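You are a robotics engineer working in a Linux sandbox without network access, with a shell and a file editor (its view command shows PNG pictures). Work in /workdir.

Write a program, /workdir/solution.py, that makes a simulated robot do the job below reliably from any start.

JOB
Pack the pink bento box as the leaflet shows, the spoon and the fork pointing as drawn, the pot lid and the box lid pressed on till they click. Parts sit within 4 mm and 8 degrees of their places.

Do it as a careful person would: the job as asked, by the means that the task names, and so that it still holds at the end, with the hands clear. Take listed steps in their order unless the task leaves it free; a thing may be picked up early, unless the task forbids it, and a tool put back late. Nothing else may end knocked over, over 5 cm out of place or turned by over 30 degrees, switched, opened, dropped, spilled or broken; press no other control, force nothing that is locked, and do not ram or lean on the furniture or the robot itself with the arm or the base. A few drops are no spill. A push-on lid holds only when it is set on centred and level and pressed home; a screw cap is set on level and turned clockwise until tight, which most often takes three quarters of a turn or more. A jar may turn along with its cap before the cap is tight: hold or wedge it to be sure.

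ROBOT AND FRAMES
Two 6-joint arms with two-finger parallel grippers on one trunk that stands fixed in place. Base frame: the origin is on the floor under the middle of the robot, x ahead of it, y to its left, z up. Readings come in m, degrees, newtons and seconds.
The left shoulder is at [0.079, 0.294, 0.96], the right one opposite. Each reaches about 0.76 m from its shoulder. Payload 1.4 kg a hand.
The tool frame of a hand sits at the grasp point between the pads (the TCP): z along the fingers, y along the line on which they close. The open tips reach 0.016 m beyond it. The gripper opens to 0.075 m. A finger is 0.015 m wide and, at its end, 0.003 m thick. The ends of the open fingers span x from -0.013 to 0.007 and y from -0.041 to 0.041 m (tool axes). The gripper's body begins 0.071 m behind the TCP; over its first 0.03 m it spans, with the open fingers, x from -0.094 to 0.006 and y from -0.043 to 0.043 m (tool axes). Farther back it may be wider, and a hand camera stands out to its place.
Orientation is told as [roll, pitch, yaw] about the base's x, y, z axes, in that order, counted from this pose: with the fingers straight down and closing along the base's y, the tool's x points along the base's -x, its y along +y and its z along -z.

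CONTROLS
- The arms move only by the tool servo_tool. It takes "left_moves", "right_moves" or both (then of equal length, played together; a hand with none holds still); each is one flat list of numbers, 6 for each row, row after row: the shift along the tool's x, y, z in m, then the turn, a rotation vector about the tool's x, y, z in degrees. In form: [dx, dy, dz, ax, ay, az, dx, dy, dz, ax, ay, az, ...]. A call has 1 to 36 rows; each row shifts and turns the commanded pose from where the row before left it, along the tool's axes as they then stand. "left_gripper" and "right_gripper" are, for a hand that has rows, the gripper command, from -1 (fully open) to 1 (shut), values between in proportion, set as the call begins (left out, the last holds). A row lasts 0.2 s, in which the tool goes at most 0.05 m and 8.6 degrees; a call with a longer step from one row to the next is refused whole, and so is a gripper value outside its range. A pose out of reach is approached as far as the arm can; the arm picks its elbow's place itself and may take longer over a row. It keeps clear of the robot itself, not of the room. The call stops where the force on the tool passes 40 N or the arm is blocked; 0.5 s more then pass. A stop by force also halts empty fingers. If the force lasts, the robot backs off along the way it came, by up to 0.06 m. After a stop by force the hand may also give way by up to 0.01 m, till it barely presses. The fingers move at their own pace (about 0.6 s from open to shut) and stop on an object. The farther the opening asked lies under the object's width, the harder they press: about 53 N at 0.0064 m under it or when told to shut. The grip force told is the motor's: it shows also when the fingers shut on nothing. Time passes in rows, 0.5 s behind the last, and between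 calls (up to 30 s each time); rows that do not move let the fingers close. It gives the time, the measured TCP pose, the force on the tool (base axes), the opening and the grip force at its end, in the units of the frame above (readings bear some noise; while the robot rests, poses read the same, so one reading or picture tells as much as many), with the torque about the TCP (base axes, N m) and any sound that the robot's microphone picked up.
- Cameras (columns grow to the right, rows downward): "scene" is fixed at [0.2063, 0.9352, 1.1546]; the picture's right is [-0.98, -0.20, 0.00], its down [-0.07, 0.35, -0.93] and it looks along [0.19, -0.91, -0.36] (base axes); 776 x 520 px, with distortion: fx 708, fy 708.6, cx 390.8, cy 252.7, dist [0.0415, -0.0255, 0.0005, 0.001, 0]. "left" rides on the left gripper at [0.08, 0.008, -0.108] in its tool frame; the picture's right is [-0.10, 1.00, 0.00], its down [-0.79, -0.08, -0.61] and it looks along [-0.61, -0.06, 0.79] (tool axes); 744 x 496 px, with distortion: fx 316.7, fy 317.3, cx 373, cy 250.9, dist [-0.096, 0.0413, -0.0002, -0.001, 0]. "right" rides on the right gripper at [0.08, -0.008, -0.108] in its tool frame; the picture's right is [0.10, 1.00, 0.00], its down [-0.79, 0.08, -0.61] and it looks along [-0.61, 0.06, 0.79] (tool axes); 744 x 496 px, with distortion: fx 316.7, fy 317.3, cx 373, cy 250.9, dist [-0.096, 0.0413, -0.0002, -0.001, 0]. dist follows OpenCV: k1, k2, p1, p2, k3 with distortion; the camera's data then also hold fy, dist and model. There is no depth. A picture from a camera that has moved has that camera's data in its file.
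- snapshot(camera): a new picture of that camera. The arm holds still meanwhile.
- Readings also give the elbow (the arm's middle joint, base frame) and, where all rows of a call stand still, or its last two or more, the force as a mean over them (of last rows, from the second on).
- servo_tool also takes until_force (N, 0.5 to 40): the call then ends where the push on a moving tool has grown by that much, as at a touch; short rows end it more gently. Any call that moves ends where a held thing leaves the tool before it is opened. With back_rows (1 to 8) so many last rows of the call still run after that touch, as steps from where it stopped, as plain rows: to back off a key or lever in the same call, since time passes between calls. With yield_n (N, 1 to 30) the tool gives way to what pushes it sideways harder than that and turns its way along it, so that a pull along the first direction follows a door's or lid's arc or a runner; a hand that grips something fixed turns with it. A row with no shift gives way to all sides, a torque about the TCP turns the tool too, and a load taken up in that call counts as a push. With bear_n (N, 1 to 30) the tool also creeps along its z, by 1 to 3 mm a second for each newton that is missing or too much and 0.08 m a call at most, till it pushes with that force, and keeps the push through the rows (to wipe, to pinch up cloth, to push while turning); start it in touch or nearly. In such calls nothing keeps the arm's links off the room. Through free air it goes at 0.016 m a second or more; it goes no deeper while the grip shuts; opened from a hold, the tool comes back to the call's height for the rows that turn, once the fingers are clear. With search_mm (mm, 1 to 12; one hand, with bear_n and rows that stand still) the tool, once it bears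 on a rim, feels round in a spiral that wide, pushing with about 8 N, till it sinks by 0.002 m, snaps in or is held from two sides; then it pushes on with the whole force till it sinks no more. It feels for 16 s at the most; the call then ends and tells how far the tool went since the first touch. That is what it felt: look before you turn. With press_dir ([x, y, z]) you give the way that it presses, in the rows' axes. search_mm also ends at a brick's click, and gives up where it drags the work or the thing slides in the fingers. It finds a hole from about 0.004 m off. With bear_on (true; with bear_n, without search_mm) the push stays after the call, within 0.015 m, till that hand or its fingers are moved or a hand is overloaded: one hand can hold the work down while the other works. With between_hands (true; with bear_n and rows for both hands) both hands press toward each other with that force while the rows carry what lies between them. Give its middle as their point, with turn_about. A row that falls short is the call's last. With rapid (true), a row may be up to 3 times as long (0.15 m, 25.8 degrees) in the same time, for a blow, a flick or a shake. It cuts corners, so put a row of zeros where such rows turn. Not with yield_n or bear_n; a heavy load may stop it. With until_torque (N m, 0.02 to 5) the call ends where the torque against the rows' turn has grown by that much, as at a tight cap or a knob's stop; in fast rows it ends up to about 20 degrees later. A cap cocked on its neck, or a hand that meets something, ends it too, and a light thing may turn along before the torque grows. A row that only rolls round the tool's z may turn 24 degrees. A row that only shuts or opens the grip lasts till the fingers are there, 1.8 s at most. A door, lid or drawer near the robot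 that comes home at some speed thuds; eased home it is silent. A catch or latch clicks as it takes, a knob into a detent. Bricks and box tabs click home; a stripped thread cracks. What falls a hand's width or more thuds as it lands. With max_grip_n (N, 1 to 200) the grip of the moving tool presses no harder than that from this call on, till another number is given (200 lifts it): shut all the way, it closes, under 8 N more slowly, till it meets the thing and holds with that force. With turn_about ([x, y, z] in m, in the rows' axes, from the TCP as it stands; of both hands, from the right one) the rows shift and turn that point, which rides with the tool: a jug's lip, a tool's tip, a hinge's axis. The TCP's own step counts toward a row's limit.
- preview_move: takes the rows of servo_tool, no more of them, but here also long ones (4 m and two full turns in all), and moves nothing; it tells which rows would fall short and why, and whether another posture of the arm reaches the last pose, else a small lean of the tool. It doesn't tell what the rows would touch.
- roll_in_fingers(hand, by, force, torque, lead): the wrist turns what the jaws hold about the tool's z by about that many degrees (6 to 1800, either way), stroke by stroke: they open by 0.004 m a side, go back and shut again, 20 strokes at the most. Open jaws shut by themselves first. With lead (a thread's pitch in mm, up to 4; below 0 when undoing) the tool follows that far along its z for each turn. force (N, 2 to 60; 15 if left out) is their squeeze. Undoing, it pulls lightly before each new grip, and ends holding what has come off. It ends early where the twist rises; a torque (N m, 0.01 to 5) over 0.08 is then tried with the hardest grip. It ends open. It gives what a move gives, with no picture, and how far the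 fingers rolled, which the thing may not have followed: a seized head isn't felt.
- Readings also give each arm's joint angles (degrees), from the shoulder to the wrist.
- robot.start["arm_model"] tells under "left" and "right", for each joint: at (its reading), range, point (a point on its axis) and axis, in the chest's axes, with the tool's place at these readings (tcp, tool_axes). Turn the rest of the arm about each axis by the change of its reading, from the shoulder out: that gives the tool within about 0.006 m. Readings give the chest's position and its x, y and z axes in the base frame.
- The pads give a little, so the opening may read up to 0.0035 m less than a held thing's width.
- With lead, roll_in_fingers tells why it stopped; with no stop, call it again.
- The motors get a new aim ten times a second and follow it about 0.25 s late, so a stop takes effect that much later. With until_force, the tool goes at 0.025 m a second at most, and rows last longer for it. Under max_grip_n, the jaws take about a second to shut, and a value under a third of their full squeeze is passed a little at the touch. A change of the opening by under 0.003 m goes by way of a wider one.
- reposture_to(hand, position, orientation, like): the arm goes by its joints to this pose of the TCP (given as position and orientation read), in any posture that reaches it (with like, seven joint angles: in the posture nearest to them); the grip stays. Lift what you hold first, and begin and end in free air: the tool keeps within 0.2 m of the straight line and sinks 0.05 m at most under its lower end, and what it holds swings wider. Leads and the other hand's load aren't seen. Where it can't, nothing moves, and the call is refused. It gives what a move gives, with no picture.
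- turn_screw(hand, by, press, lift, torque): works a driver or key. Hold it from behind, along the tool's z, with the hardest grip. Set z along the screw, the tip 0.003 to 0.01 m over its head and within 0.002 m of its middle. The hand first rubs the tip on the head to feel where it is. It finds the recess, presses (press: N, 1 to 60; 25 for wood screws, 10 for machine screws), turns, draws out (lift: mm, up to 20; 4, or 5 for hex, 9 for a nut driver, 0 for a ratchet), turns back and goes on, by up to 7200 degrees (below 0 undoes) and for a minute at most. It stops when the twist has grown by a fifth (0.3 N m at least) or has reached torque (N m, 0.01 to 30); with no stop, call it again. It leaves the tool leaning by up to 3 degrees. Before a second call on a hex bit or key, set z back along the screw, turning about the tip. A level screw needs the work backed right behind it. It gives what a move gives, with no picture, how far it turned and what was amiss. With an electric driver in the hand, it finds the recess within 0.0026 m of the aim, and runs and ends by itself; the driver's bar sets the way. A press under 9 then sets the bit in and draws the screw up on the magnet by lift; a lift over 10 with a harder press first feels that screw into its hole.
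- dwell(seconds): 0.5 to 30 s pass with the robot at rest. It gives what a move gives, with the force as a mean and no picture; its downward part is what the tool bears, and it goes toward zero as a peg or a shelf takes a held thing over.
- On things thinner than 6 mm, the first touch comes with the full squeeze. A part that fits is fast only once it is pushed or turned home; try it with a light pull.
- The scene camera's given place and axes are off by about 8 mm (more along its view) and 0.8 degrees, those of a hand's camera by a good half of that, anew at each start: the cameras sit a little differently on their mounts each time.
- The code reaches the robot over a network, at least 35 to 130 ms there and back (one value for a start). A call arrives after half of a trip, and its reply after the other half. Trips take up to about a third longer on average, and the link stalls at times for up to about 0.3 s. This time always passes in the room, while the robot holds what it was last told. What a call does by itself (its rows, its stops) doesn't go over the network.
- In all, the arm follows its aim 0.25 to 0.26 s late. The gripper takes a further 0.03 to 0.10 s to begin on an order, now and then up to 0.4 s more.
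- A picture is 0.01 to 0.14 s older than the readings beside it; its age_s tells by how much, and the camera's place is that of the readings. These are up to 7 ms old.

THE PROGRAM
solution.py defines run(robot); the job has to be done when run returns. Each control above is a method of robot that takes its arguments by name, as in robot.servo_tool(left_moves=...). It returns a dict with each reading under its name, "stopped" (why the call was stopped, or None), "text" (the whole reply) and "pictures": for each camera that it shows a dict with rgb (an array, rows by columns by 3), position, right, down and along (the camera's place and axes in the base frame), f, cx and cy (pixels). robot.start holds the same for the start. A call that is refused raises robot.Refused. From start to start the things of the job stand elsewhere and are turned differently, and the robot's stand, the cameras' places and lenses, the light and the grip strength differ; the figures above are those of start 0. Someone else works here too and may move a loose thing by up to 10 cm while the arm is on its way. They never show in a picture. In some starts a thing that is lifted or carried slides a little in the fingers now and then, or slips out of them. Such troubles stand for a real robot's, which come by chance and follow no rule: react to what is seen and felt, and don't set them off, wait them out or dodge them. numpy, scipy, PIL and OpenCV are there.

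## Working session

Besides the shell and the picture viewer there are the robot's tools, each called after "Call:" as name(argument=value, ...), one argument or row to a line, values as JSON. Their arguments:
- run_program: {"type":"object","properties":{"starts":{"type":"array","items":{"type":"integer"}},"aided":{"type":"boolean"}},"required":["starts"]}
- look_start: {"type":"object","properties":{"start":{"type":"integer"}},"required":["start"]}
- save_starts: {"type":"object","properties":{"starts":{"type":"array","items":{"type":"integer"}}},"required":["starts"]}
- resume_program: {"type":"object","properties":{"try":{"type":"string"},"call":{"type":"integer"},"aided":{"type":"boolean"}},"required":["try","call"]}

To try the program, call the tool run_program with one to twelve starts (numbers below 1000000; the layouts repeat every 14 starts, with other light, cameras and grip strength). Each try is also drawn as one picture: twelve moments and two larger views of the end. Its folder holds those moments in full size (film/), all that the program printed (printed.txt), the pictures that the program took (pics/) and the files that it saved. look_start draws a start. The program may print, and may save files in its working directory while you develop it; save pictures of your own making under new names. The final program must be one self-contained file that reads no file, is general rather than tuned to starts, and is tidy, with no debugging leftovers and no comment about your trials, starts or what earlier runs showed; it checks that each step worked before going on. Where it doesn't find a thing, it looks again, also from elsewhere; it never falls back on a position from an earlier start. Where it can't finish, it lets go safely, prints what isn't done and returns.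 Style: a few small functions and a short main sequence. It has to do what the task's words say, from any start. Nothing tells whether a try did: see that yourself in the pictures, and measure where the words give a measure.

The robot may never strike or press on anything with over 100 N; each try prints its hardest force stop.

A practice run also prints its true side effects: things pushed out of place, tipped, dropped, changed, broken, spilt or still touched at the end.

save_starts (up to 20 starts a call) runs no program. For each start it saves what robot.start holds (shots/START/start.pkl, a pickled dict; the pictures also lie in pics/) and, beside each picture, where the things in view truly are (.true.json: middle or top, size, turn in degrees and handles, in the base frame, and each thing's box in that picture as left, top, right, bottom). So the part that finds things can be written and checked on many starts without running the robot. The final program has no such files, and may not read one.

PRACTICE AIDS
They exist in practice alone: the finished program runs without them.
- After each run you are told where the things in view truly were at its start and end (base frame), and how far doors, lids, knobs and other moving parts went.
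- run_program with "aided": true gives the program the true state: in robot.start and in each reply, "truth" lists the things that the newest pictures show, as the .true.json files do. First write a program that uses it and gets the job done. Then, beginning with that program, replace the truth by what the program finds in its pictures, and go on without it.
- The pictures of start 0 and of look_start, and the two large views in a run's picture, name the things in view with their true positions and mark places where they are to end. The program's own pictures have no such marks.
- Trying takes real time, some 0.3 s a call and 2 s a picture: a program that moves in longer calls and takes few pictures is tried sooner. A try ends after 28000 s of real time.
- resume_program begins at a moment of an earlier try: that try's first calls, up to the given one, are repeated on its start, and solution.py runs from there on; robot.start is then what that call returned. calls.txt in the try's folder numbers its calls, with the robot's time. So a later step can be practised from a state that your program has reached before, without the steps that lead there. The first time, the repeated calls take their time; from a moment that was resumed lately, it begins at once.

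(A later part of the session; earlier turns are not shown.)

```bash
cd /workdir/tmp; cat src/g_skills.py src/h_main.py
```

```text
# ---------------------------------------------------------------- looking and picking up

PADS = frame(z=0.008)


def refit(scene, view, thing, covariance, guess=None, reach=12):
    guess = thing.pose if guess is None else guess
    return fit(view, thing.kind.edges, guess, covariance, reach, [scene.solids(guess[:3, 3], 0.15, thing)])


def like(pose, earlier, period):
    """Of the poses in which a thing looks the same, the one turned least from the earlier one."""
    turn = wrap(yaw_of(earlier) - yaw_of(pose))
    return pose @ frame(yaw=period * round(turn / period) if period else turn)


def spot(scene, view, thing):
    """Finds a loose thing where it was last seen, or round about; tells whether it did."""
    loosely = prior = doubt(6, 2, 0.5, 4)
    if 'divider' in thing.name and abs(unit((inv(thing.pose) @ view.pose)[:3, 3])[1]) < 0.25:
        prior = loosely * np.diag([1e-4, 1, 1e-3, 1, 1e-2, 1])  # seen edge-on, it only shows how it lies across
    best = refit(scene, view, thing, prior, reach=24 if thing.kind.size[1] > 100 else 12)
    if best.score < 0.6 or best.seen < 0.25:
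        for leaflet in scene.named('leaflet'):
            view.hide(leaflet.corners())
        guesses = (guess for guess in candidates(view, thing.kind, thing.pose[:3, 3], 0.14) if scene.vacant(guess, thing))
        for found in [refit(scene, view, thing, loosely, guess) for guess in islice(guesses, 3)]:
            if (found.seen > 0.4 and abs(found.pose - thing.pose)[2, 3] < 6 * MM
                    and found.score > max(best.score * (best.seen > 0.25) + 0.1, 0.6)):
                best = found
    if best.score > 0.4 and best.seen > 0.25:
        thing.pose = like(best.pose, thing.pose, thing.kind.period)
        return True
    return False


def view_from_above(arm, point, height=0.135):
    arm.other.park()
    heading = np.degrees(np.arctan2(*(point - arm.base)[1::-1]))
    arm.travel(arm.drawn_in(frame(*point[:2], TABLE + height, yaw=heading) @ pointing(-0.04, 0, 0, 0, 5)), opening=OPEN)
    return arm.view()


def holds(arm, thing):
    width = HOLDS[thing.name].width * MM
    return max(width - 6 * MM, 0.3 * width) < arm.opening < width + 3 * MM


def pick(scene, thing, way):
    """Grips the thing; gives its pose in the tool's frame."""
    arm, grasp, planned = way.arm, way.turn @ way.grasp, thing.pose
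    arm.other.park()
    if 'divider' in thing.name:
        sides = [raised(planned @ frame(y=y) @ grasp, HOVER + 0.02) for y in (0.09, -0.09)]
        arm.travel(min(sides, key=lambda tool: norm(tool[:3, 3] - arm.base)), opening=way.opening)
        spot(scene, arm.view(), thing)
        arm.follow(raised(planned @ grasp, HOVER))
    else:
        arm.travel(raised(planned @ grasp, HOVER), opening=way.opening)
    for heights, leeway in (((35, 20, 8), 0.02), ((3, 0), 0.008)):
        seen = spot(scene, arm.view(), thing)
        if not seen or norm(step_of(inv(planned) @ thing.pose) / [leeway, leeway, 1, 1, 1, 0.3]) > 1:
            raise Trouble(f'the {thing.name} is not where it was')
        planned = thing.pose
        for height in heights:
            arm.follow(raised(planned @ grasp, height * MM), touching=height < 5)
    slid = step_of(inv(arm.pose) @ planned @ grasp) * [1, 0, 1, 0, 1, 0]
    arm.send([STILL] * 2, 0, max_grip_n=HOLDS[thing.name].force)
    if not holds(arm, thing):
        arm.send([STILL] * 2, way.opening)
        raise Trouble(f'the {thing.name} was not gripped')
    return motion(slid) @ inv(way.grasp)


# ---------------------------------------------------------------- carrying

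RIM = 0.058
# How a thing may sit off in the fingers, and how many pixels that makes: as gripped, shifted, or turned
SLIDES = [(np.diag(np.r_[np.array([shift, 0.4, shift]) * MM, np.radians([0.4, turn, 0.4])] ** 2), reach)
          for shift, turn, reach in ((1.2, 1, 6), (5, 1, 24), (5, 10, 24))]


class Carry:
    """A thing on its way to a place, which is given in the frame of the box or else of the base.

    Offsets from the place are in mm and degrees, along and about the axes of that frame.
    """

    def __init__(self, scene, thing, way, place, box=None):
        self.scene, self.thing, self.way, self.arm, self.place, self.box = scene, thing, way, way.arm, place, box
        self.gripped = self.held = None

    @property
    def goal(self):
        return self.box.pose @ self.place if self.box else self.place

    @property
    def axes(self):
        axes = self.box.pose.copy() if self.box else np.eye(4)
        axes[:3, 3] = self.goal[:3, 3]
        return axes

    @property
    def offset(self):
        step = step_of(inv(self.axes) @ self.arm.pose @ self.held @ inv(self.goal) @ self.axes)
        return np.r_[step[:3] / MM, np.degrees(step[3:])]

    def tool(self, x=0, y=0, z=0, **angles):
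        return self.axes @ frame(x * MM, y * MM, z * MM, **angles) @ inv(self.axes) @ self.goal @ inv(self.held)

    def take(self):
        self.gripped = self.held = pick(self.scene, self.thing, self.way)

    def check(self, done):
        self.thing.pose = self.arm.pose @ self.held
        if not holds(self.arm, self.thing):
            raise Trouble(f'the {self.thing.name} slipped out')
        return done

    def lift(self):
        for height in (0.015, HOVER - 0.015):
            self.check(self.arm.follow(raised(self.arm.pose, height), stride=0.015))

    def go(self, touching=False, push=0, **offset):
        return self.check(self.arm.follow(self.tool(**offset), stride=0.015, touching=touching, push=push))

    def lower(self, *heights, **offset):
        for height in heights:
            self.go(z=height, **offset)

    def look(self, first=False):
        """Measures how the thing sits in the hand, and where the box is."""
        view, thing, tool = self.arm.view(), self.thing, self.arm.pose
        in_pads = inv(PADS) @ self.gripped
        edges = [edge._replace(corners=apply(in_pads, edge.corners)) for edge in thing.kind.edges]
        others = [self.scene.solids(tool[:3, 3], 0.15, thing)]
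        best = firm = None
        for prior, reach in SLIDES:
            found = fit(view, edges, tool @ PADS, prior, reach, others)
            firm = firm or found
            if not best or found.score > max(best.score + 0.12, 0.45):
                best = found
        if best.score > 0.4:
            self.held = inv(tool) @ best.pose @ in_pads
        if best is not firm:
            self.gripped = self.held
        thing.pose = tool @ self.held
        if self.box and first and not spot(self.scene, view, self.box):
            raise Trouble('the box is not where it was')
        if self.box and not first:
            found = refit(self.scene, view, self.box, doubt(2, 1.5, 0.5, 1))
            self.box.pose = found.pose if found.score > 0.4 and found.seen > 0.15 else self.box.pose
        return view

    def arrive(self, **offset):
        self.lift()
        offset.setdefault('z', (RIM - self.place[2, 3]) / MM + 15 if self.box else 30)
        self.check(self.arm.travel(self.tool(**offset)))
        self.look(first=True)
        return offset['z']

    def release(self):
        self.arm.follow(self.arm.pose, touching=True)
        self.thing.pose, self.held = levelled(self.goal), None
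        self.arm.send([STILL] * 2, (HOLDS[self.thing.name].width + LET_GO) * MM)
        self.arm.follow(self.arm.pose @ frame(z=-0.02), stride=0.01)
        self.arm.follow(raised(self.arm.pose, HOVER - 0.015))

    def give_up(self):
        """Frees the hand; what it still holds is set down where there is room."""
        if self.held is not None and holds(self.arm, self.thing):
            near = self.thing.pose[:3, 3] + 0.12 * unit(self.arm.base - self.thing.pose[:3, 3])
            self.box, self.place = None, free_pose(self.scene, self.thing, [yaw_of(self.thing.pose)], near[:2])
            with suppress(Trouble):
                return lay(self)
        self.arm.follow(raised(self.arm.pose, HOVER))


# ---------------------------------------------------------------- setting down

NUDGES = (0, 0, 1.5, -1.5, 0, 3, -3, 0)


def settle(carry, height=2):
    """Lets go once the thing is right over its place."""
    for leeway in (1, 1.2, 1.5, 2, 2):
        carry.go(touching=True, z=height)
        if norm(carry.offset[:2]) < leeway and carry.offset[2] < height + 1.5:
            break
    carry.release()


def lay(carry, last=2):
    height = carry.arrive()
    carry.lower(*np.linspace(height - 5, 25, 3))
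    carry.look()
    carry.lower(*np.linspace(25, last, 5)[1:-1])
    settle(carry, last)


def lay_in_cup(carry):
    """The fingers stay above the cup, for they would jam in it."""
    carry.place[:2, 3] = (inv(carry.box.pose) @ carry.scene.named('cup')[0].pose)[:2, 3]
    lay(carry, 12)


def slot(carry, across, height):
    """Lowers a thing between ribs or pegs of this height. Across them lies the box's x (0) or y (1)."""
    for nudge in NUDGES:
        carry.go(z=height + 13, **dict(zip('xy', carry.offset[:2] * [across, 1 - across])))
        carry.look()
        aim = dict(zip('xy', np.where(np.arange(2) == across, nudge, carry.offset[:2])))
        carry.lower(height + 8, height + 4, **aim)
        if abs(carry.offset[across] - nudge) < 1.2:
            carry.go(touching=True, z=height - 7, **aim)
            carry.look()
            if carry.offset[2] < height - 3 and abs(carry.offset[across]) < 3:
                for z in (height / 2, 2, -3):
                    carry.go(touching=True, z=z, **dict(zip('xy', carry.offset[:2])))
                return carry.release()
    raise Trouble(f'the {carry.thing.name} does not go in')


def slot_long(carry):
    height = carry.arrive(yaw=25)
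    carry.lower(height - 5, height - 11, 48, yaw=25)
    carry.go(touching=True, z=47, yaw=10)
    carry.go(touching=True, z=47)
    slot(carry, 0, 35)


def slot_short(carry):
    height = carry.arrive(x=-7)
    carry.lower(height - 5, height - 11, 48, x=-7)
    carry.go(touching=True, z=47, x=2.5)
    slot(carry, 1, 35)


def lay_cutlery(carry):
    height = carry.arrive()
    carry.go(z=height - 6)
    slot(carry, 1, 6)


def clicked(arm):
    return any(sound in arm.state['text'] for sound in ('click', 'snap'))


def press_home(carry, forces):
    for force in forces:
        carry.go(push=force, **dict(zip('xyz', carry.offset)))
        if clicked(carry.arm):
            return True
    return False


def cap_pot(carry):
    height = carry.arrive()
    pot, place = carry.scene.named('pot')[0], carry.place.copy()
    for nudge in NUDGES:
        carry.lower(height - 5, 25)
        view = carry.look()
        pot.pose = refit(carry.scene, view, pot, doubt(2, 0.3, 0.3, 1), carry.box.pose @ frame(*carry.place[:2, 3], 0.004)).pose
        carry.place[:2, 3] = (inv(carry.box.pose) @ pot.pose)[:2, 3]
        ahead = unit((inv(carry.axes) @ carry.arm.pose)[:2, 0])
        aim = dict(zip('xy', nudge * ahead))
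        carry.lower(18, 13, 9, **aim)
        carry.go(touching=True, z=0, **aim)
        if press_home(carry, (5, 9, 14)):
            carry.place = place
            return settle(carry, carry.offset[2] + 2)
    raise Trouble('the pot lid does not click')


def hook_in(carry, height, side):
    """Brings one corner in first, from inside (1) or outside (-1) the wall, and lays the rest level against it."""
    x, y = np.sign(apply(inv(carry.axes), carry.arm.base)[:2])

    def stage(z, shift, tilt, touching=True):
        carry.go(touching, x=x * side * shift, y=y * side * shift, z=z, roll=-y * 7 * tilt, pitch=x * 5 * tilt)

    stage(height + 25, -3.5, 1, False)
    stage(height + 17, -3.5, 1, False)
    stage(height + 4, -3.5, 1)
    stage(height + 3, 3, 1)
    stage(height - 3, 4.5, 0.5)
    stage(height - 9, 6, 0)


def arrive_beside(carry, height):
    """A wide thing hides the box from above, so the box is looked at from beside it."""
    carry.arrive(y=125 * np.sign(apply(inv(carry.axes), carry.arm.base)[1]), z=height)


def nest_deck(carry):
    for _ in range(3):
        arrive_beside(carry, 50)
        carry.go(z=50)
        carry.look()
        hook_in(carry, 19, 1)
        carry.go(touching=True, z=-2, **dict(zip('xy', carry.offset)))
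        if carry.offset[2] < 4:
            return carry.release()
    raise Trouble('the deck does not go in')


def close_box(carry):
    for _ in range(3):
        arrive_beside(carry, 40)
        carry.go(z=40)
        carry.look()
        hook_in(carry, 9, -1)
        if press_home(carry, (5, 12, 20, 28)):
            return carry.release()
    raise Trouble('the lid does not click')


# ---------------------------------------------------------------- the job

Step = namedtuple('Step', 'name x y z yaw set_down')  # the place in the box as the leaflet shows it
STEPS = [
    Step('long divider', 0, 0, 4, 90, slot_long),
    Step('short divider', 43.3, 0, 4, 0, slot_short),
    *[Step('roll', x, y, 4, 0, lay) for x, y in product((-22.4, -63.4), (27.4, -27.4))],
    Step('pot', 43.3, 28.3, 4, 0, lay),
    Step('cup', 43.3, -28.3, 4, 0, lay),
    Step('pot lid', 43.3, 28.3, 18, 0, cap_pot),
    Step('tomato', 43.3, -28.3, 7, 0, lay_in_cup),
    Step('deck', 0, 0, 39, 0, nest_deck),
    Step('fork', 0, -30, 42, 0, lay_cutlery),
    Step('spoon', 0, 30, 42, 0, lay_cutlery),
    Step('lid', 0, 0, 49, 0, close_box),
]
STATION = (0.4, 0.0)
LOOSE = ('roll', 'pot', 'cup', 'pot lid', 'tomato', 'fork', 'spoon')  # nothing guides these to their places


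def place_of(step):
    return frame(step.x * MM, step.y * MM, step.z * MM, yaw=step.yaw)


def survey(scene):
    shots = scene.tour(SURVEY)
    for arm in scene.arms:
        calibrate_camera(arm, [shot for shot in shots if shot.arm is arm])
    calibrate_arms(scene.arms, shots)
    views = scene.take_stock(shots)
    if any(map(scene.missing, SEARCH_ORDER)):
        views += scene.take_stock(scene.tour(SECOND_SURVEY))
    if any(map(scene.missing, HOLDS)):
        raise Trouble('not found: ' + ', '.join(filter(scene.missing, HOLDS)))
    scene.orient_box(views)


def search(scene, thing):
    """Looks for a thing round about where it was last seen, then all over the table."""
    point = thing.pose[:3, 3]
    thing.pose = scene.standing(thing.pose)
    for height, arm in product((0.135, 0.22), sorted(scene.arms, key=lambda arm: norm(arm.base - point))):
        if norm((arm.base - point)[:2]) < 0.75 and spot(scene, view_from_above(arm, point, height), thing):
            return
    scene.things.remove(thing)
    scene.take_stock(scene.tour(SECOND_SURVEY + SURVEY[:3]))
    if scene.missing(thing.name):
        raise Trouble(f'the {thing.name} is nowhere to be seen')
    found = scene.named(thing.name)[-1]
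    thing.pose = like(found.pose, thing.pose, thing.kind.period)
    scene.things[scene.things.index(found)] = thing


def bring(scene, thing, place, set_down, box=None):
    """Brings a thing to a place, by way of a stop where one grip will not do for both."""
    for _ in range(7):
        move, stop = plan(scene, thing, box.pose @ place if box else place)
        if move.cost == np.inf:
            raise Trouble(f'the {thing.name} is out of reach')
        direct = stop is None
        carry = Carry(scene, thing, move.pick, (place if direct else stop) @ move.place.turn, box if direct else None)
        try:
            carry.take()
            if direct:
                return set_down(carry)
            lay(carry)
        except Trouble as trouble:
            print(f'Trying again: {trouble}.')
            carry.give_up()
            if carry.gripped is not None and box:
                search(scene, box)
            search(scene, thing)
    raise Trouble(f'the {thing.name} could not be brought to its place')


def station_box(scene):
    """Sets the box lengthwise before the robot, where both arms are steady; small things there go aside."""
    box = scene.box
    small = [thing for thing in scene.things if thing.name in LOOSE]
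    station = Thing('box', free_pose(scene, box, [180, 165, 195], STATION, small))
    for thing in small:
        if gap(np.array([block(176, 116, 18, -9, 58)]) @ inv(station.pose), thing.corners()).min() < 0.02:
            scene.things.append(station)
            aside = free_pose(scene, thing, [yaw_of(thing.pose)], (0.42, -0.25 if thing.kind.period else 0.25))
            scene.things.remove(station)
            bring(scene, thing, aside, lay)
    bring(scene, box, station.pose, lay)


def inspect(scene, arm, packed):
    """Looks into the box. Gives, for each packed thing that is seen about at its place, by how much it misses it."""
    box = scene.box
    view = view_from_above(arm, box.pose[:3, 3])
    if not any(thing.name == 'lid' for thing in packed) and not spot(scene, view, box):
        return {}
    for thing, place in packed.items():
        thing.pose = box.pose @ place
    misses = {}
    for thing, place in packed.items():
        guess = box.pose @ place
        found = refit(scene, view, thing, doubt(4 if thing.name in LOOSE + ('lid',) else 1, 0.2, 0.2, 2), guess)
        if found.score > 0.4 and found.seen > 0.4:
            thing.pose = like(found.pose, guess, thing.kind.period)
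            misses[thing] = (thing.pose - guess)[:2, 3]
    return misses


def shift(scene, thing, miss):
    """Makes up for a small miss without lifting the thing out."""
    way = min(ways(scene, thing, thing.pose, True), key=cost_of)
    carry = Carry(scene, thing, way, np.eye(4))
    try:
        carry.take()
        carry.place = way.arm.pose @ carry.held
        carry.place[:2, 3] = thing.pose[:2, 3] - miss
        settle(carry)
    except Trouble as trouble:
        print(f'Trying again: {trouble}.')
        carry.give_up()


def straighten(scene, packed, misses):
    """Shifts the loose things till they all sit well at their places. The pot goes by its lid, the tomato by its cup."""
    named = {thing.name: thing for thing in packed}
    for tolerance in (2.5, 2.5, 2.8, 3.2, 3.5):
        tomato = misses.pop(named.get('tomato'), None)
        if tomato is not None and named['cup'] in misses and norm(tomato) > 3.3 * MM:
            misses[named['cup']] = tomato * (1 + 1 * MM / norm(tomato)) / 2 + misses[named['cup']] / 2
        loose = [thing for thing in misses if thing.name in LOOSE and not (thing.name == 'pot' and 'pot lid' in named)]
        newest = list(packed)[-1].name
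        off = [thing for thing in loose if norm(misses[thing]) > (tolerance if thing.name == newest else 3.3) * MM]
        if not off:
            return
        shift(scene, off[0], misses[off[0]])
        misses = inspect(scene, scene.busy, packed)


def pack(scene, step, packed):
    box, place = scene.box, place_of(step)
    thing = min((thing for thing in scene.named(step.name) if thing not in packed),
                key=lambda thing: norm((thing.pose - box.pose)[:3, 3]))
    for _ in range(3):
        bring(scene, thing, place, step.set_down, box)
        for arm in (scene.busy, scene.busy.other):
            misses = inspect(scene, arm, packed | {thing: place})
            if thing in misses:
                packed[thing] = place
                return straighten(scene, packed, misses)
        search(scene, thing)
    raise Trouble(f'the {thing.name} does not stay in its place')


def run(robot):
    scene, packed = Scene(robot), {}
    try:
        survey(scene)
        station_box(scene)
        for step in STEPS:
            pack(scene, step, packed)
        print('The box is packed and closed.')
    except (Trouble, robot.Refused) as trouble:
        print(f'Stopped: {trouble}. Not packed:', ', '.join(step.name for step in STEPS[len(packed):]))
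    for arm in scene.arms:
        arm.park()
```

```bash
cd /workdir/tmp; cat src/c_vision.py src/e_scene.py src/e2_scene.py
```

```text
# ---------------------------------------------------------------- vision

Fit = namedtuple('Fit', 'pose score seen covariance')


def doubt(across, height, slanting, turning):
    """The covariance of a pose that may be off by so many mm and degrees."""
    return np.diag(np.r_[np.array([across, across, height]) * MM, np.radians([slanting, slanting, turning])] ** 2)


def tint(rgb, colour):
    """How well each pixel has the named colour, from 0 to 1."""
    hsv = cv2.cvtColor(np.clip(rgb / 255, 0, 1).astype('f4'), cv2.COLOR_RGB2HSV)
    values = (hsv[..., 0] + 60) % 360 - 60, hsv[..., 1], hsv[..., 2]
    result = 1
    for value, (low, high), soft in zip(values, COLOURS[colour], (4, 0.08, 0.06)):
        result = result * np.clip(np.minimum(value - low, high - value) / soft + 0.5, 0, 1)
    return result


class View:
    """A picture of a hand camera, with the camera's pose and the pixels that are hidden."""

    def __init__(self, picture, pose, gains=1):
        self.rgb = (picture['rgb'] * gains).astype('f4')
        self.focal = np.array([picture['f'], picture['fy']])
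        self.centre = np.array([picture['cx'], picture['cy']])
        self.dist = np.array(picture['dist'], float)
        self.pose = pose
        self.free = np.zeros(self.rgb.shape[:2], 'u1')
        self.free[4:-4, 4:-4] = 1
        self.blockers = np.zeros((0, 22, 4))
        self.layers = {}

    def layer(self, colour):
        if colour not in self.layers:
            self.layers[colour] = tint(self.rgb, colour)
        return self.layers[colour]

    def project(self, points):
        local = apply(inv(self.pose), points)
        xy = local[..., :2] / np.maximum(local[..., 2:], 1e-3)
        x, y = xy[..., 0], xy[..., 1]
        k1, k2, p1, p2, _ = self.dist
        r2 = np.minimum(x * x + y * y, 4)
        shear = 2 * np.clip(x * y, -2, 2)
        bent = xy * (1 + k1 * r2 + k2 * r2 * r2)[..., None] + np.stack(
            [p1 * shear + p2 * (r2 + 2 * np.minimum(x * x, 4)), p2 * shear + p1 * (r2 + 2 * np.minimum(y * y, 4))], -1)
        return np.clip(bent * self.focal + self.centre, -5000, 5000)

    def read(self, layer, pixels):
        column, row = np.moveaxis(np.rint(pixels).astype(int), -1, 0)
        return layer[np.clip(row, 0, layer.shape[0] - 1), np.clip(column, 0, layer.shape[1] - 1)]

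    def sees(self, points, others=()):
        inside = (abs(self.project(points) - self.centre) < self.centre - 12).all(1)
        return inside & ~blocked(np.concatenate([self.blockers, *others]), self.pose[:3, 3], points)

    def hide(self, corners):
        """Leaves what this convex body covers out of searches."""
        hull = cv2.convexHull(self.project(outline(corners, self.pose[:3, 3])[0]).astype('i4'))
        cv2.fillConvexPoly(self.free, hull, 0)
        cv2.polylines(self.free, [hull], True, 0, 7)


def trace(corners, eye, most=300):
    """Points along a closed line, evenly spaced as seen from the eye, and its direction there."""
    edges = np.roll(corners, -1, 0) - corners
    sight = unit(corners - eye)
    length = norm(np.roll(sight, -1, 0) - sight, axis=1) + 1e-9
    end = np.cumsum(length)
    count = int(np.clip(end[-1] / 0.008, 32, most))
    at = (np.arange(count) + 0.5) * end[-1] / count
    i = np.searchsorted(end, at)
    return corners[i] + edges[i] * (1 - (end[i] - at) / length[i])[:, None], unit(edges[i])


def outline(corners, eye, most=300):
    """The silhouette of a convex body, anticlockwise as seen from the eye."""
    ahead = unit(unit(corners - eye).mean(0))
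    side = unit(cross(ahead, np.array([0.31, 0.17, 0.93])))
    local = (corners - eye) @ np.c_[side, cross(side, ahead), ahead]
    flat = local[:, :2] / np.maximum(local[:, 2:], 1e-3)
    return trace(corners[cv2.convexHull(flat.astype('f4'), returnPoints=False).ravel()], eye, most)


def edge_marks(view, pose, edge, reach, others):
    """Scans across one edge of a model. Gives its points, their normals, and the marks on each scan."""
    eye = (inv(pose) @ view.pose)[:3, 3]
    points, along = (outline if edge.kind == 'outline' else trace)(edge.corners, eye)
    if edge.kind == 'rim':
        facing = (cross(along, UP) * unit(eye - points)).sum(1) > 0.12
        points, along = points[facing], along[facing]
    pixels = view.project(apply(pose, points))
    tangent = unit(view.project(apply(pose, points + 1e-4 * along)) - pixels)
    shown = view.sees(apply(pose, points), others)
    points, pixels, tangent = points[shown], pixels[shown], tangent[shown]
    normal = tangent[:, ::-1] * [-1, 1]
    offset = np.arange(-reach - 2.5, reach + 2.6, 0.5)
    if not len(points):
        return points, normal, *np.zeros((2, 0, len(offset) - 10)), shown
    scan = pixels[:, None] + normal[:, None] * offset[:, None]
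    rgb = sum(cv2.remap(view.rgb, (scan + k * tangent[:, None]).astype('f4'), None, cv2.INTER_CUBIC,
                        borderMode=cv2.BORDER_REPLICATE) for k in (-1, 0, 1)) / 3
    member = tint(rgb, edge.colour)
    inside, outside = member[:, 1:-9], member[:, 9:-1]
    light = (np.maximum(rgb, 0) / 255) ** 2.2
    change = (light[:, 2:] - light[:, :-2])[:, 3:-3]
    if edge.kind in ('outline', 'border'):
        steep, plausible = norm(change, axis=2), inside * (1 - 0.97 * outside)
    elif edge.kind == 'rim':
        steep, plausible = np.maximum(-change.sum(2), 0) / 1.7, 0.7 * inside * outside
    else:
        steep, plausible = norm(change, axis=2), 0.7 * outside
    before, peak, after = steep[:, :-2], steep[:, 1:-1], steep[:, 2:]
    faint = 0.055 * (abs(rgb).max(2)[:, 5:-5] / 255 + 0.17) ** 2.2
    weight = plausible * (peak >= before) * (peak > after) * peak ** 2 / (peak ** 2 + faint ** 2)
    place = offset[5:-5] + 0.25 * np.clip((before - after) / np.minimum(before - 2 * peak + after, -1e-9), -1, 1)
    weight *= view.read(view.free, scan[:, 5:-5]) >= view.read(view.free, pixels)[:, None]
    return points, normal, place + (pixels * normal).sum(1)[:, None], weight, shown


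def fit(view, edges, guess, covariance, reach=12, others=()):
    """Refines a pose till the model's edges lie on the picture's.

    The covariance is that of the guess, along and about its own axes; others are solids in the way.
    """
    prior = inv(covariance)
    pose = guess
    for span in [s for s in (48, 24, 24, 12, 12, 6, 3, 2) if s <= reach]:
        marks = [edge_marks(view, pose, e, span, others) for e in edges if span < 12 or e.kind in ('outline', 'border')]
        points, normal, place, weight, shown = map(np.concatenate, zip(*marks))
        if len(points) < 8:
            return Fit(guess, 0.0, 0.0, covariance)
        for blur in span * np.array([0.6, 0.45, 0.35, 0.3]):
            across = [(view.project(apply(pose, points + 1e-5 * d)) * normal).sum(1) for d in np.eye(4, 3, -1)]
            slope = (np.array(across[1:]) - across[0]).T / 1e-5
            jacobian = np.c_[slope, cross(points, slope)]
            miss = place - across[0][:, None]
            match = weight * np.exp(-0.5 * (miss / blur) ** 2)
            share = match / (match.sum(1, keepdims=True) + 0.1) / (0.8 + 0.5 * blur) ** 2
            information = jacobian.T @ (jacobian * share.sum(1, keepdims=True)) + prior
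            pull = jacobian.T @ (share * miss).sum(1) - prior @ step_of(inv(guess) @ pose)
            pose = pose @ motion(np.linalg.solve(information, pull))
    score = np.minimum((weight * np.exp(-0.5 * miss ** 2)).max(1) / 0.6, 1).mean()
    return Fit(pose, score, shown.mean(), inv(information))


def candidates(view, kind, centre, radius):
    """Upright poses near the centre where the thing's colour fills its footprint, the best first."""
    bodies = [edge.corners for edge in kind.edges if edge.colour == kind.edges[0].colour and edge.kind == 'outline']
    step = np.clip(kind.size[0] / 30, 2.5, 8) * MM
    half = int(kind.size[0] * 0.75 * MM / step) + 4
    radius += half * step
    x = np.arange(max(centre[0] - radius, WORK_AREA[0]), min(centre[0] + radius, WORK_AREA[1]), step)
    y = np.arange(max(centre[1] - radius, -WORK_AREA[2]), min(centre[1] + radius, WORK_AREA[2]), step)
    grid = np.stack(np.meshgrid(x, y, [centre[2]]), -1)[:, :, 0]
    layer = np.max([view.layer(colour) for colour in kind.colours], 0)
    filled = shown = 1
    for height in (bodies[0][:, 2].min() + 4 * MM, bodies[0][:, 2].max() - 4 * MM):
        pixels = view.project(grid + UP * height).astype('f4')
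        filled = np.minimum(filled, cv2.remap(layer, pixels, None, cv2.INTER_LINEAR))
        shown = np.minimum(shown, cv2.remap(view.free, pixels, None, cv2.INTER_NEAREST))
    signed = ((2 * filled - 1) * shown).astype('f4')
    yaws, scores = np.arange(0, kind.period or 1, 6), []
    for yaw in yaws:
        shape = np.zeros((2 * half + 1,) * 2, 'u1')
        for corners in bodies:
            cells = apply(frame(yaw=yaw), corners)[:, :2] / step + half
            cv2.fillConvexPoly(shape, cv2.convexHull(np.rint(16 * cells).astype('i4')), 1, shift=4)
        inside = (shape - cv2.erode(shape, None, iterations=3)).astype('f4')
        outside = (cv2.dilate(shape, None, iterations=3) - cv2.dilate(shape, None)).astype('f4')
        scores.append(cv2.filter2D(signed, -1, inside / inside.sum() - outside / outside.sum(),
                                   borderType=cv2.BORDER_CONSTANT) / 2)
    scores = np.array(scores) * (norm(grid - centre, axis=2) < radius - half * step)
    while scores.max() > 0.25:
        turn, row, column = np.unravel_index(scores.argmax(), scores.shape)
        yield frame(*grid[row, column], yaw=yaws[turn])
        near = norm(grid - grid[row, column], axis=2) < max(0.02, kind.size[0] * MM / 3)
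        scores[(abs(wrap(yaws - yaws[turn])) < (90 if kind.period == 360 else 999))[:, None, None] & near] = 0


# ---------------------------------------------------------------- calibration

# Where the left hand looks from (x, y, z, yaw, tilt); the right hand mirrors it
SURVEY = [(0.27, 0.36, 1.02, 10, 0), (0.45, 0.36, 1.03, 8, 20), (0.43, 0.17, 1.03, -25, 20),
          (0.58, 0.2, 0.93, -70, 20), (0.46, 0.08, 0.9, -55, 10), (0.39, 0.25, 1.0, -75, 10), (0.28, 0.15, 1.02, -35, 3)]
SECOND_SURVEY = [(0.33, 0.48, 0.95, 15, 10), (0.52, 0.48, 0.93, -10, 20), (0.54, 0.3, 0.92, 10, 20), (0.36, 0.25, 0.93, 0, 5),
                 (0.53, 0.12, 0.92, -10, 20), (0.26, 0.1, 0.93, -20, 0)]
FINGER_OUTLINE = np.array([(7.25, 21.2, -45), (6.95, 7.44, -11.2), (6.8, 2.76, 16), (6.8, 0, 16), (-5.4, 0, 16),
                           (-31.1, 0.9, -14)]) * MM + [0, OPEN / 2, 0]
LANDMARKS = ['box', 'deck', 'lid', 'blue tray', 'yellow tray']
MIDDLE = np.array([0.5, 0.0, TABLE + 2 * MM])


def calibrate_camera(arm, shots):
    """Finds how the camera sits from the outlines of the open fingers, and its colour cast from the table."""
    picture = dict(shots[0].picture, rgb=np.mean([shot.picture['rgb'] for shot in shots], 0))
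    edges = [Edge('border', 'dark', apply(inv(arm.mount), (FINGER_OUTLINE * [1, side, 1])[::side])) for side in (1, -1)]
    view = View(picture, np.eye(4), 150 / np.median(picture['rgb'].max(2)))
    fits = [fit(view, edges, frame(x, y), doubt(5, 5, 0.3, 0.3)) for x, y in product((-0.006, 0, 0.006), repeat=2)]
    arm.mount = arm.mount @ inv(max(fits, key=lambda f: f.score).pose)
    view = arm.view(shots[0])
    table = np.array(list(product(np.arange(0.33, 0.7, 0.005), np.arange(-0.3, 0.55, 0.005) * arm.side, [TABLE])))
    colours = view.read(view.rgb, view.project(table[view.sees(table)]))
    colours = colours[tint(colours[None], 'wood')[0] > 0.5]
    gains = WOOD / np.median(colours / colours[:, :1], 0)
    arm.gains = gains / gains.max()


def quality(found):
    return found.score * min(found.seen / 0.8, 1)


def sightings(view, name, covariance, centre=MIDDLE, radius=0.7, most=3):
    kind = KINDS[name]
    return [fit(view, kind.edges, guess, covariance, 12 if kind.size[0] > 100 else 6)
            for guess in islice(candidates(view, kind, centre, radius), most)]


Sighting = namedtuple('Sighting', 'name pose arm read leverage relative weight')


def landmarks(shots):
    """For each large thing, the good fits that agree with each other."""
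    seen = {}
    for shot in shots:
        arm, view, read = shot.arm, shot.arm.view(shot), shot.hands[shot.arm][0]
        for name in LANDMARKS:
            best = max(sightings(view, name, doubt(20, 15, 4, 8), most=2), key=quality, default=None)
            if best and quality(best) > 0.68 and best.seen > 0.6:
                weight = np.linalg.cholesky(inv(4 * best.covariance + doubt(1, 1, 0.25, 0.25))).T
                seen.setdefault(name, []).append(
                    Sighting(name, best.pose, arm, read, arm.leverage(read), inv(arm.corrected(read)) @ best.pose, weight))
    return {name: max(([b for b in group if norm((a.pose - b.pose)[:2, 3]) < 0.06
                        and abs(wrap(yaw_of(a.pose) - yaw_of(b.pose), 180)) < 12] for a in group), key=len)
            for name, group in seen.items()}


def calibrate_arms(arms, shots):
    """Finds the joints' errors with which the large things lie level and alike in all pictures."""
    seen = landmarks(shots)

    def misfit(values):
        errors, misses = dict(zip(arms, values[:20].reshape(2, 10))), []
        for name, (x, y, turn) in zip(seen, values[20:].reshape(-1, 3)):
            pose = frame(x, y, TABLE + 4 * MM * (name in ('deck', 'lid')), yaw=np.degrees(turn))
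            for _, _, arm, read, leverage, relative, weight in seen[name]:
                miss = inv(arm.corrected(read, leverage @ errors[arm]) @ relative) @ pose
                misses.append(weight @ step_of(miss if miss[0, 0] > 0 else miss @ frame(yaw=180)))
        misses = np.concatenate(misses)
        priors = [np.r_[error[:6] / np.radians([0.5, 0.5, 0.7, 4, 3, 3]), resting[arm] @ error / (2.5 * MM), 3 * error[9] / SAG - 3]
                  for arm, error in errors.items()]
        return np.concatenate([misses / (1 + (misses / 2) ** 2) ** 0.3, *priors])

    resting = {arm: arm.leverage(pointing(0.3, arm.base[1], 0.97, 0))[:3] for arm in arms}
    places = [np.r_[group[0].pose[:2, 3], np.radians(yaw_of(group[0].pose))] for group in seen.values()]
    values = least_squares(misfit, np.concatenate([arm.errors for arm in arms] + places), x_scale=0.01, max_nfev=25).x
    for arm, errors in zip(arms, values[:20].reshape(2, 10)):
        arm.errors = errors


# ---------------------------------------------------------------- the scene

SEARCH_ORDER = ['leaflet', 'blue tray', 'yellow tray', 'box', 'lid', 'deck', 'roll', 'tomato', 'cup', 'short divider',
                'pot lid', 'fork', 'spoon', 'pot', 'long divider']
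FAR_AWAY = block(1, 1, 0, 0, 1)[None]


def bear_side(view, box, others):
    """Evidence that the bear, which is yellower than the box, is on the wall toward -y."""
    evidence = 0
    for turn in (0, 180):
        wall = box.pose @ frame(yaw=turn) @ frame(y=-0.058, z=0.028)
        eye = (inv(wall) @ view.pose)[:3, 3]
        spots = apply(wall, [(x + dx, 0, dz) for x in (0, -0.03, 0.03) for dx, dz in product((-0.004, 0, 0.004), repeat=2)])
        if -eye[1] > 0.15 * norm(eye) and view.sees(spots, [others]).all():
            red, green, blue = view.read(view.rgb, view.project(spots)).reshape(3, 9, 3).mean(1).T
            hue = 60 * (green - blue) / np.maximum(red - np.minimum(green, blue), 1)
            evidence += (-1 if turn else 1) * -eye[1] / norm(eye) ** 2 * np.clip(hue[0] - hue[1:].mean() - 6, -6, 6)
    return evidence


class Scene:
    """The arms, and the things as they were last seen."""

    def __init__(self, robot):
        state = dict(robot.start)
        self.arms = left, right = [Arm(robot, name, state) for name in ('left', 'right')]
        left.other, right.other = right, left
        self.things = []

    def named(self, name):
        return [thing for thing in self.things if thing.name == name]

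    @property
    def box(self):
        return self.named('box')[0]

    @property
    def busy(self):
        """The arm that worked last, for the other one is parked higher."""
        return min(self.arms, key=lambda arm: arm.pose[2, 3])

    def solids(self, near, within, *but):
        """The solids of the things about a point."""
        return np.concatenate([FAR_AWAY] + [
            thing.solids() for thing in self.things if thing not in but and
            (thing.name == 'leaflet' or norm(thing.pose[:2, 3] - near[:2]) < within + thing.kind.size[0] * 0.8 * MM)])

    def vacant(self, pose, *but):
        trays = self.named('blue tray') + self.named('yellow tray')
        return gap(self.solids(pose[:3, 3], 0.1, *trays, *but), pose[None, :3, 3] + 3 * MM * UP)[0] > 4 * MM

    def standing(self, pose):
        """The pose set upright on the table or on a tray."""
        on_tray = any((abs((inv(tray.pose) @ pose)[:2, 3]) < [0.13, 0.15]).all()
                      for tray in self.named('blue tray') + self.named('yellow tray'))
        return frame(*pose[:2, 3], TABLE + 4 * MM * on_tray, yaw=yaw_of(pose))

    def tour(self, poses):
        shots = []
        for arm in self.arms:
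            arm.other.park()
            for x, y, z, yaw, tilt in poses:
                arm.travel(pointing(x, y * arm.side, z, yaw * arm.side, tilt), opening=OPEN)
                shots.append(arm.shoot())
            arm.park()
        return shots

    def missing(self, name):
        return (4 if name == 'roll' else 1) - len(self.named(name))

    def gather(self, views, name):
        """Adds the things of a kind that are still missing and that the pictures agree on."""
        missing = self.missing(name)
        found = [(quality(f) ** 4 / norm(f.pose[:3, 3] - view.pose[:3, 3]) ** 2, f) for view in views if missing
                 for f in sightings(view, name, doubt(10, 3, 0.7, 6), most=missing + 2) if quality(f) > 0.5]

        def support(pose):
            return [(weight, f.pose) for weight, f in found if norm(f.pose[:2, 3] - pose[:2, 3]) < 0.018
                    and abs(wrap(yaw_of(f.pose) - yaw_of(pose), KINDS[name].period or 1)) < 20]

        for _, best in sorted(found, key=lambda item: -item[0] - sum(weight for weight, _ in support(item[1].pose))):
            if missing and quality(best) > 0.6 and ('tray' in name or self.vacant(best.pose)):
                weights, poses = zip(*support(best.pose))
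                pose = frame(*np.average(poses, 0, weights)[:3, 3], yaw=yaw_of(best.pose))
                self.things.append(Thing(name, self.standing(pose)))
                missing -= 1

    def take_stock(self, shots):
        views = [shot.arm.view(shot) for shot in shots]
        for name in SEARCH_ORDER:
            self.gather(views, name)
            for thing, view in product(self.named(name), views):
                if name in ('leaflet', 'box', 'lid', 'deck', 'roll'):
                    view.hide(thing.corners())
        return views

    def orient_box(self, views):
        box = self.box
        if sum(bear_side(view, box, self.solids(box.pose[:3, 3], 0.2, box)) for view in views) < 0:
            box.pose = box.pose @ frame(yaw=180)
```

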